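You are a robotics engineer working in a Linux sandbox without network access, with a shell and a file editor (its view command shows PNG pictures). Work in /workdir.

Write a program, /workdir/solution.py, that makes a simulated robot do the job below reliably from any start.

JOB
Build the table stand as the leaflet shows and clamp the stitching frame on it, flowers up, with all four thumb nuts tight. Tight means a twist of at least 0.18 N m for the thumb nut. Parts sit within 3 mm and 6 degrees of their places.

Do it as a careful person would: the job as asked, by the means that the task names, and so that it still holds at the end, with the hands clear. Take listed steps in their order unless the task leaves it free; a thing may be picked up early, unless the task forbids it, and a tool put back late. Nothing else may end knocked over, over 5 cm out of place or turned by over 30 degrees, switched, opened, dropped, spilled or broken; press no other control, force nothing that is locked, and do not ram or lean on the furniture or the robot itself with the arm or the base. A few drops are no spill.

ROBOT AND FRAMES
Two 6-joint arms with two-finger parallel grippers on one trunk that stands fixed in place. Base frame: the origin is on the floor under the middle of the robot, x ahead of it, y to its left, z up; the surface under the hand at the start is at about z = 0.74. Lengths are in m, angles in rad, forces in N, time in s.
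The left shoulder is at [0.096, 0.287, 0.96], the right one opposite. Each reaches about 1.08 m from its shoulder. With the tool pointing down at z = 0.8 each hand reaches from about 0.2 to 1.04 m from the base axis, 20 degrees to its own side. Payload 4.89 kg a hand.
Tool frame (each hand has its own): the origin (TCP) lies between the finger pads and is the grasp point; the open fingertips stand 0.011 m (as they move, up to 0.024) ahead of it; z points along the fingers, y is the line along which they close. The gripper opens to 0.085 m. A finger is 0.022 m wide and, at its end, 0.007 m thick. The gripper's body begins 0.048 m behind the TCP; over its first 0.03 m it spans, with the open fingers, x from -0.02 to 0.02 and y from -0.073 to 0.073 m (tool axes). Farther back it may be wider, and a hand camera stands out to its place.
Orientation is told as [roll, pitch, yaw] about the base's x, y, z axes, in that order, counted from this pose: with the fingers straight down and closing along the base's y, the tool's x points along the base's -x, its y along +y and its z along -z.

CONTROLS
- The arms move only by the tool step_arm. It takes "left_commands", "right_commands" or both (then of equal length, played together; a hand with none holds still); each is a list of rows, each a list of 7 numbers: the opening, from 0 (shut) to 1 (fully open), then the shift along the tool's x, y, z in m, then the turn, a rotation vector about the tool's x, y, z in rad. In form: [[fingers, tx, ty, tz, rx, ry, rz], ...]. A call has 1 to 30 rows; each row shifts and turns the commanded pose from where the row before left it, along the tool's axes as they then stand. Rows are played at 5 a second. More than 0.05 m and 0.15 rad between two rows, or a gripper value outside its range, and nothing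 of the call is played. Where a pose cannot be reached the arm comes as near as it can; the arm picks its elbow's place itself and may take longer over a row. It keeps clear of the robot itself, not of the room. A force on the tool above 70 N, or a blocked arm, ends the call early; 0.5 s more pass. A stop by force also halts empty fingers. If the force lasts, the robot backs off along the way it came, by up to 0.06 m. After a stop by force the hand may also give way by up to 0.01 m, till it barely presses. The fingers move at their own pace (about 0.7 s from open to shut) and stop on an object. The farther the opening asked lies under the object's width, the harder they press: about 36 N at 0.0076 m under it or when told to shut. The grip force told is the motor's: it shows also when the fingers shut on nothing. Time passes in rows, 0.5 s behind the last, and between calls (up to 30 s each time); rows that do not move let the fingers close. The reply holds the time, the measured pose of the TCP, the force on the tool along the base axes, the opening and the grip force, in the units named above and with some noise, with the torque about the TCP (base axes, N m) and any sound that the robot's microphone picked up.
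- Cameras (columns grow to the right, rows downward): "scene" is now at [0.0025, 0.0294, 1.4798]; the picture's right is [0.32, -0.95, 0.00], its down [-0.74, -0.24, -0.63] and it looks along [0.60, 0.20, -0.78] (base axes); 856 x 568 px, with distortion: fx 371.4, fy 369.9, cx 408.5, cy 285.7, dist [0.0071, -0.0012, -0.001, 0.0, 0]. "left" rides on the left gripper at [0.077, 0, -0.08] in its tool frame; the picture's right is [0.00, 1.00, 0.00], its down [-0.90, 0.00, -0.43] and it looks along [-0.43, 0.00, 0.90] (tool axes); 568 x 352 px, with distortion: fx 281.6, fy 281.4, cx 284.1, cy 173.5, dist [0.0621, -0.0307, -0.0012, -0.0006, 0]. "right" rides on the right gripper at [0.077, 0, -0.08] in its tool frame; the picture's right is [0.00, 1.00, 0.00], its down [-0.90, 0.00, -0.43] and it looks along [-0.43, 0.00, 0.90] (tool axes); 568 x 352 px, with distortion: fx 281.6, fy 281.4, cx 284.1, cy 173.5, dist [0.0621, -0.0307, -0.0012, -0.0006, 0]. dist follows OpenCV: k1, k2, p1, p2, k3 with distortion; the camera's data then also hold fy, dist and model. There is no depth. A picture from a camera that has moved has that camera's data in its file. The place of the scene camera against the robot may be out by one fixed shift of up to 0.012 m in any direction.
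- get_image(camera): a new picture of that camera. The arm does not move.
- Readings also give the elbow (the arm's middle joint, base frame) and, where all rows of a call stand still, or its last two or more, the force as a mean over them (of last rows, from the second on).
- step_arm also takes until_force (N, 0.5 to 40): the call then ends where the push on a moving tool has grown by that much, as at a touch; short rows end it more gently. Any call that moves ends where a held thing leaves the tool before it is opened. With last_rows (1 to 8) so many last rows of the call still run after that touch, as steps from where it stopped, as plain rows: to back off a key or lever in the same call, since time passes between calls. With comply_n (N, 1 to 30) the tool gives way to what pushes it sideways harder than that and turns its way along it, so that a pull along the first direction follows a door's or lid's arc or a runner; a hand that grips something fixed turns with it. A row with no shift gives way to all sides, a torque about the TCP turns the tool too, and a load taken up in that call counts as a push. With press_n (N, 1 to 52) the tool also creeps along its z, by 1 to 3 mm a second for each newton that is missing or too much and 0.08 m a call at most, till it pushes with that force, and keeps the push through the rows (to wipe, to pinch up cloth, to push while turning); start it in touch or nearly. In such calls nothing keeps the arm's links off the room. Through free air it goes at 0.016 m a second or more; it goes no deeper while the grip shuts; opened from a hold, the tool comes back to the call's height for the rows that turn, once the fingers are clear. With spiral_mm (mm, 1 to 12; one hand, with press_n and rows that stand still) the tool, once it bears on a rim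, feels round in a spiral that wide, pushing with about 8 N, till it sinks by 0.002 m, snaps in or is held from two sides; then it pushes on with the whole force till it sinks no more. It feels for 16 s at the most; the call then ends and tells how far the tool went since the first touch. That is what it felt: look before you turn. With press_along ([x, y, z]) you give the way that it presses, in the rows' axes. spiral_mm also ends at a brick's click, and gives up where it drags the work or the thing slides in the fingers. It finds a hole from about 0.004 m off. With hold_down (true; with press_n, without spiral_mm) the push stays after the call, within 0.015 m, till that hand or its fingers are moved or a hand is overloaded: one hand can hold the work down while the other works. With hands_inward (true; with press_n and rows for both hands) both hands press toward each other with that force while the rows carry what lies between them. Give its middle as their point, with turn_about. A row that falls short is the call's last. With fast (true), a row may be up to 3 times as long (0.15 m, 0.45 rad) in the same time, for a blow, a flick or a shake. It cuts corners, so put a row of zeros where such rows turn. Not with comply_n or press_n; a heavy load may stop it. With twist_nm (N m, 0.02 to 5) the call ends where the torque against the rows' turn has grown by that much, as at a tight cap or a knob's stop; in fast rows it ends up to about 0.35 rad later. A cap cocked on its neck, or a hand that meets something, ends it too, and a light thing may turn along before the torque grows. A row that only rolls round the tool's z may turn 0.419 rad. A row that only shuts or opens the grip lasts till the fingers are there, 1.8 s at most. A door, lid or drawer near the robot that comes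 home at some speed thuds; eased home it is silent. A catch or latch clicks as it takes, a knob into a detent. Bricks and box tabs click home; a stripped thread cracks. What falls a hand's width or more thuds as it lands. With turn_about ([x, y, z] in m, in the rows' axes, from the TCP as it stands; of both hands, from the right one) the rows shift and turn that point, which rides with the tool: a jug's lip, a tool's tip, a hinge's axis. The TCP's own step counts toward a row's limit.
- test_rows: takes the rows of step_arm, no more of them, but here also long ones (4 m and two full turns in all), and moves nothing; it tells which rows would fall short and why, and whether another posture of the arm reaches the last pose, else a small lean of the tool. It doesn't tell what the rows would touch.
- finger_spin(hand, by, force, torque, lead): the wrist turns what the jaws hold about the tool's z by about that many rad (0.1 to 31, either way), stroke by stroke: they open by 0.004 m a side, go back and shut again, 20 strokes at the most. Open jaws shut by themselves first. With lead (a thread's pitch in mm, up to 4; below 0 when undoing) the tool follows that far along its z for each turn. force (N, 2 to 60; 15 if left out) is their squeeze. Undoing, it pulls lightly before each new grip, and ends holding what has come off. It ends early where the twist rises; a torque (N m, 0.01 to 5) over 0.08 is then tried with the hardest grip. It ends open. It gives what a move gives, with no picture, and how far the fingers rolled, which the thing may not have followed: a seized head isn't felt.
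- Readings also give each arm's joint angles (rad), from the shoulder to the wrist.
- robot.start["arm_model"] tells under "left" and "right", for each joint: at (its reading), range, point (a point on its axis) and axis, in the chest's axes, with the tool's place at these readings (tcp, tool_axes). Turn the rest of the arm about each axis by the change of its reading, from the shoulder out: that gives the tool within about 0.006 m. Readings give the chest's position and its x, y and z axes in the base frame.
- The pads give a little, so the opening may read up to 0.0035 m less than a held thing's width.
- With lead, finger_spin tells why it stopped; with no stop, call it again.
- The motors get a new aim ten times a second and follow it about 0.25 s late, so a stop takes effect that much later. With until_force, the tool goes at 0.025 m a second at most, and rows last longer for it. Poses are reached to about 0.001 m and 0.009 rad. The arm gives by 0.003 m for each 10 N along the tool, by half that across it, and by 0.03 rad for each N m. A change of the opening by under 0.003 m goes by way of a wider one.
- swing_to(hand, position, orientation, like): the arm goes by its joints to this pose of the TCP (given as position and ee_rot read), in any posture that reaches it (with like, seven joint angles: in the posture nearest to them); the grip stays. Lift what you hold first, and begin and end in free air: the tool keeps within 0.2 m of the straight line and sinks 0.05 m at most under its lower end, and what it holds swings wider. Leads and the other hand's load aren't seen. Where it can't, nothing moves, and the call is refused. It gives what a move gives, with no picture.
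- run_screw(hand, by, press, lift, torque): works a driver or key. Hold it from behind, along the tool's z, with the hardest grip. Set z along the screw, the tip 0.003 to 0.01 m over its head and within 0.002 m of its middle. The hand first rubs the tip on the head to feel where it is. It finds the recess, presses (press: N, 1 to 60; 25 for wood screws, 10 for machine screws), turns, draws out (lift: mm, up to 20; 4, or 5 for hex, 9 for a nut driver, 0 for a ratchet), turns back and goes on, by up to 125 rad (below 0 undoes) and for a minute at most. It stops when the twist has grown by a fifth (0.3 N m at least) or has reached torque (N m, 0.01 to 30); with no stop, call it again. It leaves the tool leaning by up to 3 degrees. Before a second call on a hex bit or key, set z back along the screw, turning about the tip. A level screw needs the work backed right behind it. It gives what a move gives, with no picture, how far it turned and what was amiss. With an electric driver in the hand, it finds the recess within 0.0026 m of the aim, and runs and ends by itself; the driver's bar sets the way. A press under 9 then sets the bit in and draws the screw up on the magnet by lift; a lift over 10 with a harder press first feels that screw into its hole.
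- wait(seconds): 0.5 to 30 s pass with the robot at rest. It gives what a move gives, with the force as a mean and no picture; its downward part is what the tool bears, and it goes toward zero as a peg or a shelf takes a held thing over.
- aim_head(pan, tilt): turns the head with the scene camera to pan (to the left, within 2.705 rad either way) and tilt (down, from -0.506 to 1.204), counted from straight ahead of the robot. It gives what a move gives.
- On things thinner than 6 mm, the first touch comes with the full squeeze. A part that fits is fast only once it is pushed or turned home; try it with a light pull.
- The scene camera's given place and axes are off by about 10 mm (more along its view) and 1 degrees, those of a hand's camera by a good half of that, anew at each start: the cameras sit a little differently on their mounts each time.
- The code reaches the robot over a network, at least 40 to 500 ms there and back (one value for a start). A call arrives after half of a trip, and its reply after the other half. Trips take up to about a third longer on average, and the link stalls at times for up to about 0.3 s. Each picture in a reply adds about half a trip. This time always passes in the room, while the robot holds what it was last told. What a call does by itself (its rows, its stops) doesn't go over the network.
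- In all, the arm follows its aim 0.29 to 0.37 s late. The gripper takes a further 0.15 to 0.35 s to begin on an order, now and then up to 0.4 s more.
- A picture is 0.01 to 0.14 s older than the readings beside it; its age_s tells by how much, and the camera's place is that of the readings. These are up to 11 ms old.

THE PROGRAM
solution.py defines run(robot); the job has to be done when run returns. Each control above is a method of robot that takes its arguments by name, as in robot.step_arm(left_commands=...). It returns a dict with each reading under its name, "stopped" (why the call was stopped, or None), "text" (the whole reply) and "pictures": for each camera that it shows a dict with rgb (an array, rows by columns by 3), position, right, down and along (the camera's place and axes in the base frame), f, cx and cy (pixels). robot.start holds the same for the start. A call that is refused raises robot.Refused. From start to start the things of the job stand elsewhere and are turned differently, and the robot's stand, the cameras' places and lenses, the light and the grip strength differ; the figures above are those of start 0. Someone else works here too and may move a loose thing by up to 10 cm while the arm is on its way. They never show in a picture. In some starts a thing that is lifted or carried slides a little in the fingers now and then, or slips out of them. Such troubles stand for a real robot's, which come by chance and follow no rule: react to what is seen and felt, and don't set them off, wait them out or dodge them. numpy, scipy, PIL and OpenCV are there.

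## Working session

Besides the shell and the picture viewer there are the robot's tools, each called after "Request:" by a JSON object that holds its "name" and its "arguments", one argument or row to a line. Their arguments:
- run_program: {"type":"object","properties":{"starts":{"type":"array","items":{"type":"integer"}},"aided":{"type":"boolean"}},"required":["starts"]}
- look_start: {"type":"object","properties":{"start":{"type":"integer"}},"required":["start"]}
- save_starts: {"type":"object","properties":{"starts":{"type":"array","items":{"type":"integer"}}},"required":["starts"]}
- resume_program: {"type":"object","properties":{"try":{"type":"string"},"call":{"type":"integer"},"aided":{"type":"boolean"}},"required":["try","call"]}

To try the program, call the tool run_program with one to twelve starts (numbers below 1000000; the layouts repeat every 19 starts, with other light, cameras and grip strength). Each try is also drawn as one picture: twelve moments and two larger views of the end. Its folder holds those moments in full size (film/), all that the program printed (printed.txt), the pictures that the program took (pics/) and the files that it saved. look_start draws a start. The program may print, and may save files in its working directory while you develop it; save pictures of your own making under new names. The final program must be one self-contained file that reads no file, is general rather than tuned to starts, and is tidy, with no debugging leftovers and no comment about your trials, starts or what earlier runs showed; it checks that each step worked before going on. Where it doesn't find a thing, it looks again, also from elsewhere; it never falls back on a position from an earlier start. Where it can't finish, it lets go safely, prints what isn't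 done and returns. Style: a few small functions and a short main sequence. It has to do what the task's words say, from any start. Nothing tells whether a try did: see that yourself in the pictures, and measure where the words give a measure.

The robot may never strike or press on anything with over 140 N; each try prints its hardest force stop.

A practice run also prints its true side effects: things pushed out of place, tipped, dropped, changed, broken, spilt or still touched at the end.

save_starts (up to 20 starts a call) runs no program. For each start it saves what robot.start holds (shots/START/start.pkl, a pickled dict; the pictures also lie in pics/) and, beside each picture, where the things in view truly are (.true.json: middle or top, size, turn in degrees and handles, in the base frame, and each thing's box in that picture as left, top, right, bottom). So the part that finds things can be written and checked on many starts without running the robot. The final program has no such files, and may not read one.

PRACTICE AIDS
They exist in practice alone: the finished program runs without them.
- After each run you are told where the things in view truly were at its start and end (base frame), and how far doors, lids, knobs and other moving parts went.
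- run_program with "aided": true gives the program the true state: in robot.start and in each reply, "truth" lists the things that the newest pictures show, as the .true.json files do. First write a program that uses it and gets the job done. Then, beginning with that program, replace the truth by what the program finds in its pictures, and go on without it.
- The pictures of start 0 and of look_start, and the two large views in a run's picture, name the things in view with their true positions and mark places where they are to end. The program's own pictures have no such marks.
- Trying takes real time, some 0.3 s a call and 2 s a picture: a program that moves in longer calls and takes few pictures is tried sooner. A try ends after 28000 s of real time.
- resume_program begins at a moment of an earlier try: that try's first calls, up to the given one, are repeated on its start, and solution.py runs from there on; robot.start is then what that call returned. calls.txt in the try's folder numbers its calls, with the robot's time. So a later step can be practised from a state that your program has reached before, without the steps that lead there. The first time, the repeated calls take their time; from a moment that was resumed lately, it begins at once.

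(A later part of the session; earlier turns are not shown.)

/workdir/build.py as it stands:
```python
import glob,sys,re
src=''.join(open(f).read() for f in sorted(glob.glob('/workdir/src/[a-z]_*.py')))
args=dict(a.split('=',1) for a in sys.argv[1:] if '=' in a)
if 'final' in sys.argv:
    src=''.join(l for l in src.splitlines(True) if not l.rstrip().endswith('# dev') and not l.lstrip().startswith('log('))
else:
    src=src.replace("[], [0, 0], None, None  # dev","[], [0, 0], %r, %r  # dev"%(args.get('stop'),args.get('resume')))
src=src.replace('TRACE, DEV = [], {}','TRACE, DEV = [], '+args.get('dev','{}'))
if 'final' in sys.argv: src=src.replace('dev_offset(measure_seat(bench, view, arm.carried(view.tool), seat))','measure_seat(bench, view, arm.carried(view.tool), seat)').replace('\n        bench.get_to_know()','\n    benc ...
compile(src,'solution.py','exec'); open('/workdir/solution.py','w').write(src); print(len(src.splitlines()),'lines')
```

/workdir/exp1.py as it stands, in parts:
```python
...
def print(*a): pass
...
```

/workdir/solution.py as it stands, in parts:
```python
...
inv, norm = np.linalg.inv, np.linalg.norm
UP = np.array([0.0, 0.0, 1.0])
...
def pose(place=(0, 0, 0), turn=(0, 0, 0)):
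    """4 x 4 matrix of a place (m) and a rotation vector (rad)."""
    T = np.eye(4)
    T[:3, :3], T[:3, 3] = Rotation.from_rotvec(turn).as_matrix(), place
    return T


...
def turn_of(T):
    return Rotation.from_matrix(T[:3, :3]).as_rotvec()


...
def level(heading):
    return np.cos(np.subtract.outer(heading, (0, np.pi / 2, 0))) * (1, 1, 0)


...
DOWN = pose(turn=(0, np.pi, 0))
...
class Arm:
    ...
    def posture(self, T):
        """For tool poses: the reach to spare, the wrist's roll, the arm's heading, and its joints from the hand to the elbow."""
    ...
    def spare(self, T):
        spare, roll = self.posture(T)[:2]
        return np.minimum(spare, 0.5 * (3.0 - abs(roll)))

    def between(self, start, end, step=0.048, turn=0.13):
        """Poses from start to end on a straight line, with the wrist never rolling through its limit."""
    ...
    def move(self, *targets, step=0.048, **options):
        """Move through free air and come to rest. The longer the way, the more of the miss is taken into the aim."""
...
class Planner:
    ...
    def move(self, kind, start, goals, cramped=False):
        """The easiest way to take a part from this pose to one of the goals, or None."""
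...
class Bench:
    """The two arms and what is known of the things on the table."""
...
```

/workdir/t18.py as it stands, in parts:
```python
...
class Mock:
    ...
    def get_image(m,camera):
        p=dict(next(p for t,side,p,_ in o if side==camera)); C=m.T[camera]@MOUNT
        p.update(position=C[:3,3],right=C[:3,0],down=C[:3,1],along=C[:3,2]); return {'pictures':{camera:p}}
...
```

View /workdir/runs/024_start208/film.png

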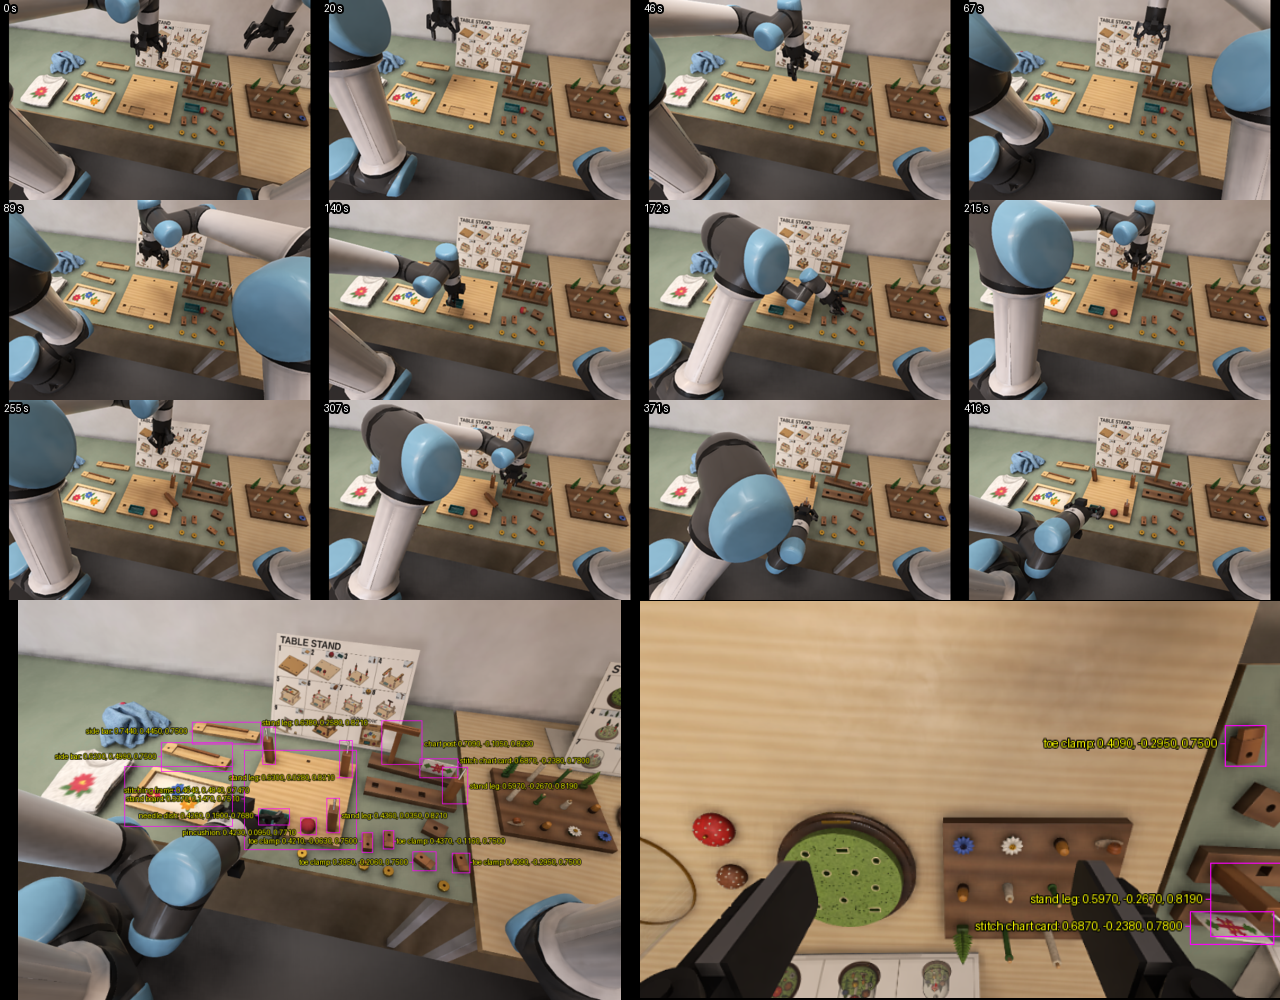

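```bash
cd /workdir; export OMP_NUM_THREADS=1 OPENBLAS_NUM_THREADS=1; python build.py >/dev/null; cat >> solution.py <<'E'

def run(robot):
    b = Bench(robot); n = int(os.getcwd().split('start')[-1]); rng = np.random.default_rng(n); arm = b.arms[n % 2]; out = []
    b.arms[1 - n % 2].move(b.arms[1 - n % 2].park); arm.move(pose((0.55, 0.15 * arm.sign, 1.05)) @ DOWN)
    pics = []
    if n < 2:
        for pan, tilt in ((0, 1.2), (1.2, 1.0), (-1.2, 1.0)):
            robot.aim_head(pan=pan, tilt=tilt); robot.get_image(camera='scene')
    while len(out) < 350:
        T = pose(rng.uniform((.33, -.4, .75), (.6, .7, .95)), level(rng.uniform(0, 7)) * rng.uniform(.3, 1.16)) @ pose(turn=UP * rng.uniform(0, 7)) @ DOWN
        if arm.spare(T) < -0.03 or arm.posture(T)[3][:4, 0].min() > .3: continue
        poses = arm.between(arm.aim, T, .04)
        if len(poses) > 30: continue
        rows = []; aim = arm.aim
        for S in poses: step, aim = inv(aim) @ S, S; rows.append(np.round([.5, *step[:3, 3], *turn_of(step)], 7).tolist())
        r = robot.test_rows(**{arm.side + '_commands': rows}); out.append((poses, r['text']))
    pickle.dump((arm.side, out), open('probe.pkl', 'wb')); print(out[0][1][:300])
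E
```

```text
(no output)
```

Request:
{"name": "run_program", "arguments": {
  "starts": [0,1],
  "aided": true
}}

```text
start 0: the program ran to its end; ended at 39 s after 358 calls; force stops 0; side effects: none; picture: runs/025_start0/film.png
truly, at the start (base frame, m): stand board middle [0.631, 0.26, 0.751], turned -90.0 degrees; stand leg middle [0.7, 0.043, 0.819], turned -93.0 degrees; toe clamp middle [0.435, 0.227, 0.75], turned 1.0 degrees; stand leg middle [0.696, -0.024, 0.819], turned -93.0 degrees; toe clamp middle [0.457, 0.011, 0.75], turned 134.0 degrees; stand leg middle [0.692, -0.09, 0.819], turned -93.0 degrees; toe clamp middle [0.611, 0.064, 0.75], turned 176.0 degrees; stand leg middle [0.689, -0.157, 0.819], turned -93.0 degrees; toe clamp middle [0.443, -0.068, 0.75], turned -149.0 degrees; side bar middle [0.717, 0.621, 0.75], turned 44.0 degrees; side bar middle [0.839, 0.361, 0.75], turned 7.0 degrees; stitching frame middle [0.518, 0.57, 0.747], turned -87.0 degrees; needle dish middle [0.53, -0.08, 0.752], turned 158.0 degrees; pincushion middle [0.834, 0.148, 0.762], turned 87.0 degrees; chart post middle [0.781, 0.015, 0.823], turned -90.0 degrees; stitch chart card middle [0.779, -0.12, 0.78], turned -90.0 degrees
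truly, at the end (base frame, m): stand board middle [0.631, 0.26, 0.751], turned -90.0 degrees; stand leg middle [0.7, 0.043, 0.819], turned -93.0 degrees; stand leg middle [0.696, -0.024, 0.819], turned -93.0 degrees; toe clamp middle [0.457, 0.011, 0.75], turned 134.0 degrees; stand leg middle [0.692, -0.09, 0.819], turned -93.0 degrees; toe clamp middle [0.611, 0.064, 0.75], turned 176.0 degrees; stand leg middle [0.689, -0.157, 0.819], turned -93.0 degrees; toe clamp middle [0.443, -0.068, 0.75], turned -149.0 degrees; side bar middle [0.717, 0.621, 0.75], turned 44.0 degrees; side bar middle [0.839, 0.361, 0.75], turned 7.0 degrees; stitching frame middle [0.518, 0.57, 0.747], turned -87.0 degrees; needle dish middle [0.53, -0.08, 0.752], turned 158.0 degrees; pincushion middle [0.834, 0.148, 0.762], turned 87.0 degrees; chart post middle [0.781, 0.015, 0.823], turned -90.0 degrees; stitch chart card middle [0.779, -0.12, 0.78], turned -90.0 degrees; thumb nut middle [0.451, 0.069, 0.748], turned -7.0 degrees
every row is in reach

start 1: the program ran to its end; ended at 41 s after 358 calls; force stops 0; side effects: none; picture: runs/025_start1/film.png
truly, at the start (base frame, m): stand board middle [0.583, 0.162, 0.751], turned -91.0 degrees; stand leg middle [0.66, -0.053, 0.819], turned -94.0 degrees; toe clamp middle [0.578, -0.106, 0.75], turned -126.0 degrees; stand leg middle [0.656, -0.12, 0.819], turned -94.0 degrees; toe clamp middle [0.405, 0.004, 0.75], turned 1.0 degrees; stand leg middle [0.652, -0.185, 0.819], turned -94.0 degrees; toe clamp middle [0.49, -0.121, 0.75], turned 114.0 degrees; stand leg middle [0.647, -0.252, 0.819], turned -94.0 degrees; toe clamp middle [0.46, -0.253, 0.75], turned 126.0 degrees; side bar middle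 [0.639, 0.475, 0.75], turned -1.0 degrees; side bar middle [0.82, 0.429, 0.75], turned 35.0 degrees; stitching frame middle [0.496, 0.475, 0.747], turned -89.0 degrees; needle dish middle [0.554, -0.312, 0.752], turned -164.0 degrees; pincushion middle [0.553, -0.128, 0.763], turned 162.0 degrees; chart post middle [0.731, -0.085, 0.823], turned -90.0 degrees; stitch chart card middle [0.729, -0.22, 0.78], turned -90.0 degrees
truly, at the end (base frame, m): stand board middle [0.583, 0.162, 0.751], turned -91.0 degrees; stand leg middle [0.66, -0.053, 0.819], turned -94.0 degrees; toe clamp middle [0.578, -0.106, 0.75], turned -126.0 degrees; stand leg middle [0.656, -0.12, 0.819], turned -94.0 degrees; toe clamp middle [0.405, 0.004, 0.75], turned 1.0 degrees; stand leg middle [0.652, -0.185, 0.819], turned -94.0 degrees; toe clamp middle [0.49, -0.121, 0.75], turned 114.0 degrees; stand leg middle [0.647, -0.252, 0.819], turned -94.0 degrees; toe clamp middle [0.46, -0.253, 0.75], turned 126.0 degrees; side bar middle [0.639, 0.475, 0.75], turned -1.0 degrees; side bar middle [0.82, 0.429, 0.75], turned 35.0 degrees; stitching frame middle [0.496, 0.475, 0.747], turned -89.0 degrees; needle dish middle [0.554, -0.312, 0.752], turned -164.0 degrees; pincushion middle [0.553, -0.128, 0.763], turned 162.0 degrees; chart post middle [0.731, -0.085, 0.823], turned -90.0 degrees; stitch chart card middle [0.729, -0.22, 0.78], turned -90.0 degrees
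right hand would fall short: row 17, 18 (row 17: the arm would meet the other arm; short by 0.016 m and 0.017 rad; no clear posture reaches the last pose from here; it does with the tool turned by [0.279, 0.367, 0.227] rad about the base axes)
```

```bash
cd /workdir && wc -l src/*.py && cat src/a_geometry.py src/a_log.py
```

```text
   74 src/a_geometry.py
   72 src/a_log.py
  196 src/b_shapes.py
  312 src/c_vision.py
  173 src/d_arm.py
  166 src/e_plan.py
  231 src/f_bench.py
  437 src/g_job.py
 1661 total
import collections
import contextlib
import functools
import itertools

import cv2
import numpy as np
from scipy.spatial.transform import Rotation

inv, norm = np.linalg.inv, np.linalg.norm
UP = np.array([0.0, 0.0, 1.0])
TABLE = 0.74


# ---------------------------------------------------------------- poses

def pose(place=(0, 0, 0), turn=(0, 0, 0)):
    """4 x 4 matrix of a place (m) and a rotation vector (rad)."""
    T = np.eye(4)
    T[:3, :3], T[:3, 3] = Rotation.from_rotvec(turn).as_matrix(), place
    return T


def mm(x=0, y=0, z=0, yaw=0):
    """Pose from millimetres and degrees about z."""
    return pose(np.array([x, y, z]) / 1000, UP * np.radians(yaw))


def turn_of(T):
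    return Rotation.from_matrix(T[:3, :3]).as_rotvec()


def carry(T, points):
    """Points carried by one pose or by a stack of poses."""
    return points @ np.swapaxes(T[..., :3, :3], -1, -2) + T[..., None, :3, 3]


def shifted(T, by):
    T = T.copy()
    T[..., :3, 3] += by
    return T


def unit(v):
    return v / (norm(v, axis=-1, keepdims=True) + 1e-12)


def wrap(angle):
    return (angle + np.pi) % (2 * np.pi) - np.pi


def cross(a, b):
    return a[..., [1, 2, 0]] * b[..., [2, 0, 1]] - a[..., [2, 0, 1]] * b[..., [1, 2, 0]]


def level(heading):
    return np.cos(np.subtract.outer(heading, (0, np.pi / 2, 0))) * (1, 1, 0)


def lean_of(T):
    """How far the z axis is from plumb."""
    return np.arccos(np.minimum(abs(T[..., 2, 2]), 1))


def is_close(A, B):
    return norm((A - B)[:3, 3]) < 0.05 and norm(turn_of(inv(A) @ B)) < 0.15


def best(entries):
    """Of tuples that begin with a score, the one with the highest."""
    return max(entries, key=lambda entry: entry[0])


DOWN = pose(turn=(0, np.pi, 0))
import os, pickle, time  # dev
np.set_printoptions(precision=2, suppress=True, linewidth=200)  # dev
LOG, CALLS, STOP_AT, RESUME = [], [0, 0], None, None  # dev
def log(*a, level=1):  # dev
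    if LOG: print(*a, file=LOG[0], flush=True)  # dev
def pp(T, n=1): return np.r_[T[:3, 3] * 1000, np.degrees(Rotation.from_matrix(T[:3, :3]).as_euler('xyz'))].round(n).tolist()  # dev
def tail(r): return [l for l in r['text'].split('\n') if not l.startswith(('left_', 'right_', 'chest', 'head', 'time_s'))]  # dev
class Counting:  # dev
    def __init__(s, robot): s.r, s.start, s.Refused = robot, robot.start, robot.Refused  # dev
    def __getattr__(s, name):  # dev
        def call(**k):  # dev
            r = getattr(s.r, name)(**k); CALLS[0] += 1  # dev
            if r.get('time_s', 0) > DEV.get('cap', 2600): raise RuntimeError('cap')  # dev
            if name != 'get_image' and (odd := [l for l in tail(r) if l.strip() and not l.startswith(('stopped', 'fingers rolled', 'strokes', 'hardest press', 'stops so')) and 'joints allow' not in l and 'went since' not in l]): log('   TEXT', name, odd)  # dev
            return r  # dev
        return call  # dev
def dev_start(robot):  # dev
    DEV.update(DEV.get(int(os.getcwd().split('start')[-1].split('_')[0]) if 'start' in os.getcwd() else -1, {}))  # dev
    LOG.append(open('log.txt', 'w')); os.makedirs('st', exist_ok=True); CALLS.append(time.time())  # dev
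    if RESUME: robot.start = {**pickle.load(open(os.path.dirname(RESUME) + '/start.pkl', 'rb')), 'now': robot.start}  # dev
    pickle.dump({k: v for k, v in robot.start.items() if k != 'now'}, open('st/start.pkl', 'wb'))  # dev
    return Counting(robot)  # dev
def dev_save(b, tag):  # dev
    log('==== call', CALLS[0], 'cpu', round(time.process_time()), 'real', round(time.time() - CALLS[2]))  # dev
    pickle.dump(TRACE, open('st/trace.pkl', 'wb'))  # dev
    pickle.dump(([(t.T, t.on and b.all.index(t.on), t in b.lost) for t in b.all], b.spots, [(a.aim, a.opening, a.parked, a.camera.fix, a.camera.tints) for a in b.arms], CALLS[0], b.arm.surroundings and b.arm.surroundings[0].T), open('st/%04d.pkl' % CALLS[0], 'wb'))  # dev
def dev_restore(b, path=None):  # dev
    if not (path or RESUME): return False  # dev
    things, b.spots, arms, CALLS[0], *edge = pickle.load(open(path or RESUME, 'rb')); b.lost = []  # dev
    for t, (T, on, lost, *seats) in zip(b.all, things): t.move_to(T); t.on = None if on is None else b.all[on]; b.lost += [t] * lost  # dev
    for a, s in zip(b.arms, arms):  # dev
        a.aim, a.opening, a.parked, a.camera.fix, a.camera.tints = s; a.surroundings = [Thing('s', T, SURROUNDINGS) for T in edge if len(T)]  # dev
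        if 'left_position' in a.robot.start.get('now', {}): a.note(a.robot.start['now'])  # dev
    return True  # dev
TRACE, DEV = [], {}  # dev
def dev_offset(T): return shifted(T, DEV.get('offset', 0) / 1000 * level(np.random.rand() * 7))  # dev
def dev_drop(b, seat):  # dev
    if DEV.get('drop', {}).get(b.held.kind) and (f := DEV['drop'][b.held.kind].pop(0)) >= 0:  # dev
        a = b.arm; end = shifted(b.board.T @ seat @ inv(a.load.T), UP * (PARTS[b.held.kind].depth / 1000 + .06))  # dev
        def part(*targets):  # dev
            poses = [a.aim]  # dev
            for t in targets: poses += a.between(poses[-1], t)  # dev
            k = int(len(poses) * f); poses = (poses + poses[-1:] * 5)[1:k + 5][:30]; rows = []  # dev
            for i, T in enumerate(poses): step, a.aim = inv(a.aim) @ T, T; rows.append(np.round([(a.gripped + .008) / .085 * (i >= k), *step[:3, 3], *turn_of(step)], 7).tolist())  # dev
            a.call('step_arm', **{a.side + '_commands': rows})  # dev
        a.move = part  # dev
        try: b.go(end)  # dev
        finally: del a.move  # dev
        log('DROP', b.held.kind, pp(a.tool)); a.grip(0); raise Setback('dev drop')  # dev
def dev_truth(b):  # dev
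    for t in b.arm.robot.get_image(camera='scene').get('truth', []):  # dev
        if (d := min((norm(k.middle - t['centre']) for k in b.known() if k.kind.split()[-1] in t['name']), default=1)) > .005: log('TRUTH', round(d * 1000), t)  # dev
def dev_fake(b):  # dev
    if b.held.kind in DEV.get('fake', {}): x, y, a = DEV['fake'].pop(b.held.kind); b.shift(b.board, b.board.T @ mm(x, y, 0, a)); log('FAKE')  # dev
def dev_step(arm, rows, tag='', **k):  # dev
    r = arm.robot.step_arm(**{arm.side + '_commands': rows}, **k); yaw = arm.reply[arm.side + '_ee_rot'][2]; arm.note(r)  # dev
    if tag: log('TW', tag, 'dyaw %.3f' % wrap(yaw - r[arm.side + '_ee_rot'][2]), 'M', arm.torque[2], 'F', arm.force, 'g', r[arm.side + '_finger_force'], 'w', arm.width, (r['stopped'] or '')[:50])  # dev
def dev_roll(g, a, n): return [[g / .085, 0, 0, 0, 0, 0, a]] * n  # dev
def dev_twist(arm, T):  # dev
    if not DEV.get('twist'): return  # dev
    arm.move(T @ pose(turn=UP * (arm.posture(T)[1] - 1))); o = arm.opening; dev_step(arm, dev_roll(0, 0, 1))  # dev
    for tw in (.15, .18, .21, .24, .27, .3, .34, .38):  # dev
        dev_step(arm, dev_roll(0, 0, 5)); m = arm.torque[2]; dev_step(arm, dev_roll(0, .02, 22), 'probe %.2f from %.2f' % (tw, m), twist_nm=tw)  # dev
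        if not arm.stopped: break  # dev
    dev_step(arm, dev_roll(o, 0, 1)); arm.take_up()  # dev
def dev_end(b):  # dev
    for place in STEPS[6][1] * DEV.get('retorque', 0): tighten(b, b.mounted('thumb nut', place), place)  # dev
def dev_trace(a, poses, options): TRACE.append((a.side, a.time, np.array(poses), options, a.tool, a.force, a.stopped))  # dev
FITS = []  # dev
def dev_fit(a, b, others): FITS.append((CALLS[1], a.kind, a.T, b, b, [(o.kind, o.T) for o in others])); LOG and pickle.dump(FITS, open('st/fits.pkl', 'wb'))  # dev
def dev_view(view, side):  # dev
    if LOG: CALLS[1] += 1; log('      pic', CALLS[1], 'call', CALLS[0]); pickle.dump(({**view.picture, 'side': side}, view.width), open('st/p%03d.pkl' % CALLS[1], 'wb'))  # dev
```

```bash
cd /workdir && cat src/d_arm.py
```

```text
# ---------------------------------------------------------------- arms

class Setback(Exception):
    """A step did not work."""


class Arm:
    """One arm: its readings, the pose last asked of it, and what it holds."""

    def __init__(self, robot, side):
        self.robot, self.side, self.sign = robot, side, 1 if side == 'left' else -1
        self.foot = np.add(robot.start['chest position'], robot.start['arm_model'][side]['point'][0])
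        self.bias = robot.start[f'{side}_position'] - (camera_pose(robot.start['pictures'][side]) @ inv(MOUNT))[:3, 3]
        self.note(robot.start)
        self.aim, self.doubt, self.opening, self.parked = self.tool, 0.25, 0.085, False
        self.load, self.gripped, self.troubles, self.surroundings = None, 0, [], []
        self.camera = Camera(robot.start['pictures'][side])
        self.park = pose((0.36, self.sign * 0.66, 1.08)) @ DOWN

    def note(self, reply):
        place, turn, self.force, self.torque, self.width = (
            np.array(reply[f'{self.side}_{key}']) for key in ('position', 'ee_rot', 'force', 'ft_torque', 'gripper_width'))
        self.tool, self.stopped = pose(place - self.bias, Rotation.from_euler('xyz', turn).as_rotvec()) @ DOWN, reply['stopped']
        self.time, self.reply = reply['time_s'], reply  # dev

    def call(self, control, **arguments):
        try:
            self.note(getattr(self.robot, control)(**arguments))
        except self.robot.Refused as refusal:
            raise Setback(f'{control} was refused: {refusal}') from None

    def posture(self, T):
        """For tool poses: the reach to spare, the wrist's roll, the arm's heading, and its joints from the hand to the elbow."""
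        x, z = T[..., :3, 0], T[..., :3, 2]
        wrist = T[..., :3, 3] - 0.242 * z - self.foot
        heading = np.arctan2(wrist[..., 1], wrist[..., 0]) + self.sign * np.arcsin(0.134 / np.maximum(norm(wrist[..., :2], axis=-1), 0.14))
        left = level(heading + np.pi / 2)
        out = unit(cross(z, left))
        knee = wrist - 0.1 * out
        end = knee + self.sign * 0.134 * left
        far = norm(end, axis=-1)
        bend = np.arccos(np.clip((0.425 ** 2 + far ** 2 - 0.392 ** 2) / (2 * 0.425 * far), -1, 1))[..., None]
        elbow = 0.425 * unit(np.cos(bend) * end + np.sin(bend) * cross(end, left))
        spare = np.min([0.817 - far, far - 0.2, 0.3 - 0.3 * abs((z * left).sum(-1))], 0)
        roll = np.arctan2(-(x * cross(out, z)).sum(-1), -(x * out).sum(-1))
        return spare, roll, heading, np.stack([wrist + 0.07 * z, wrist - 0.02 * z, knee - 0.02 * out, end, elbow], -2) + self.foot

    def spare(self, T):
        spare, roll = self.posture(T)[:2]
        return np.minimum(spare, 0.5 * (3.0 - abs(roll)))

    def between(self, start, end, step=0.048, turn=0.13):
        """Poses from start to end on a straight line, with the wrist never rolling through its limit."""
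        ends = []
        for T in (start, end):
            axis = np.cross(-UP, T[:3, 2])
            lean = unit(axis) * np.arctan2(norm(axis), -T[2, 2])
            about = sum(self.posture(T)[1:3])
            ends.append(np.r_[T[:3, 3], lean[:2], about + wrap(turn_of(pose(turn=-lean) @ T @ DOWN)[2] - about)])
        way = ends[1] - ends[0]
        count = int(max(norm(way[:3]) / step, (norm(way[3:5]) + abs(way[5])) / turn)) + 1
        return [pose(c[:3], (*c[3:5], 0)) @ pose(turn=UP * c[5]) @ DOWN for c in np.linspace(*ends, count + 1)[1:]]

    def play(self, poses, **options):
        """Send the tool through these poses; False if the move was stopped."""
        for k in range(0, len(poses), 30):
            rows = []
            for T in poses[k:k + 30]:
                step, self.aim = inv(self.aim) @ T, T
                rows.append(np.round([self.opening / 0.085, *step[:3, 3], *turn_of(step)], 7).tolist())
            self.call('step_arm', **{f'{self.side}_commands': rows}, **options)
            dev_trace(self, poses[k:k + 30], options)  # dev
            if self.stopped:
                log('   stopped', self.stopped[:100], self.force, pp(self.tool), self.width)
                self.take_up()
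                if self.load and not self.holds_on():
                    raise Setback(f'the {self.load.kind} slipped out')
                if 'blocked' in self.stopped:
                    raise Setback(f'the {self.side} arm is blocked')
                return False
            if norm((self.tool - self.aim)[:3, 3]) > 0.025 and 'press_n' not in options:
                self.take_up()
                raise Setback(f'the {self.side} arm fell short')
        return True

    def holds_on(self):
        return min(0.6 * self.gripped, 0.003) < self.width < self.gripped + 0.004

    def take_up(self):
        """After a stop or a move that the robot steered, the aim is where the tool is, less what the arm gives."""
        self.aim = shifted(self.tool, -0.00015 * (self.force + self.tool[:3, 2] * (self.tool[:3, 2] @ self.force)))
        self.doubt = 0.25

    def settle(self):
        self.call('wait', seconds=1)
        self.take_up()

    def move(self, *targets, step=0.048, **options):
        """Move through free air and come to rest. The longer the way, the more of the miss is taken into the aim."""
        poses = [self.aim]
        for target in targets:
            poses += self.between(poses[-1], target, step)
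        self.doubt += 0.01 + (2 * norm(poses[-1][:3, 3] - poses[0][:3, 3])) ** 2
        if not self.play(poses[1:] + poses[-1:] * 2, **options):
            raise Setback(f'the {self.side} arm was stopped: {self.stopped}')
        miss, share = inv(self.aim) @ self.tool, self.doubt / (self.doubt + 0.3)
        log('      miss', (self.tool - self.aim)[:3, 3] * 1000, np.degrees(turn_of(self.tool @ inv(self.aim))), round(share, 2), level=2)
        if norm(miss[:3, 3]) > 0.004 or norm(turn_of(miss)) > 0.012:
            self.take_up()
        else:
            self.aim, self.doubt = self.aim @ pose(miss[:3, 3] * share), self.doubt * (1 - share)

    def grip(self, opening):
        self.opening = opening
        self.play([self.aim])

    def look(self, masked=None):
        view = View(self.robot.get_image(camera=self.side)['pictures'][self.side], self.camera, float(self.width), masked)
        log('      mount', pp(inv(self.tool) @ view.tool, 2), level=2)
        dev_view(view, self.side)  # dev
        return view

    def looking(self, eye, target, heading=0.0):
        """The tool pose from which the camera looks at the target."""
        along = unit(np.subtract(target, eye))
        right = unit(np.cross(level(heading), along))
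        T = pose(eye)
        T[:3, :3] = np.c_[right, np.cross(along, right), along]
        return T @ inv(MOUNT)

    def room(self, poses, openings, things, enough, least):
        """How far hand and arm keep from the table and the things at these tool poses; no closer look below `least`."""
        joints = self.posture(poses)[3]
        links, gap = np.linspace(joints[:, :-1], joints[:, 1:], 7), enough
        for points, radius in ((links[:, :, :2].reshape(-1, 3), 0.057), (links[:, :, 2:].reshape(-1, 3), 0.075)):
            gaps = [thing.gap_from(points, radius + enough) for thing in [*things, *self.surroundings]]
            gap = min(gap, min([points[:, 2].min() - TABLE, *gaps]) - radius)
        for T, opening in zip(poses, openings):
            if gap < least:
                break
            hand = Thing('hand', T, gripper(round(opening * 1000)))
            gap = min(gap, hand.low[2] - TABLE + 0.001, *(hand.gap_to(thing, gap) for thing in things))
        return gap

    def carried(self, T):
        """What the hand holds, as it would stand at this tool pose."""
        return Thing(self.load.kind, T @ self.load.T)

    def is_free(self, poses, things):
        """Whether arm, hand and load pass these poses well above the table and clear of the things."""
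        loads = [self.carried(T) for T in poses if self.load]
        return (min([poses[:, 2, 3].min() - 0.025] + [load.low[2] for load in loads]) > TABLE + 0.045
                and self.room(poses, itertools.repeat(max(self.width, self.opening)), things, 0.013, 0.012) > 0.012
                and all(load.gap_to(thing, 0.013) > 0.012 for load in loads for thing in things))

    def leant(self, T):
        """The pose, with the fingers leant away from the shoulder as far as it takes to be within reach."""
        axis, place = unit(np.cross(T[:3, 3] - self.foot, UP)), pose(T[:3, 3])
        poses = (place @ pose(turn=axis * angle) @ inv(place) @ T for angle in np.arange(0, 0.6, 0.05))
        return next((S for S in poses if self.posture(S)[0] > 0.012), T)

    def travel(self, target, things):
        """Go up, across and down to the target, no higher than the things on the way ask for."""
        lowest = min(self.aim[2, 3], target[2, 3])
        for height in np.arange(lowest, 1.25, 0.02):
            up, over = (self.leant(shifted(T, UP * (height - T[2, 3]))) if height > T[2, 3] else T for T in (self.aim, target))
            way = np.array([up] + self.between(up, over, 0.02, 0.15))
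            if self.is_free(way, things):
                log('   travel', self.side, round(height, 3), 'spare', self.posture(way)[0].min().round(3), level=2)
                return self.move(*[T for T in (up, over) if height > lowest], target)
        raise Setback(f'no free way for the {self.side} arm')
```

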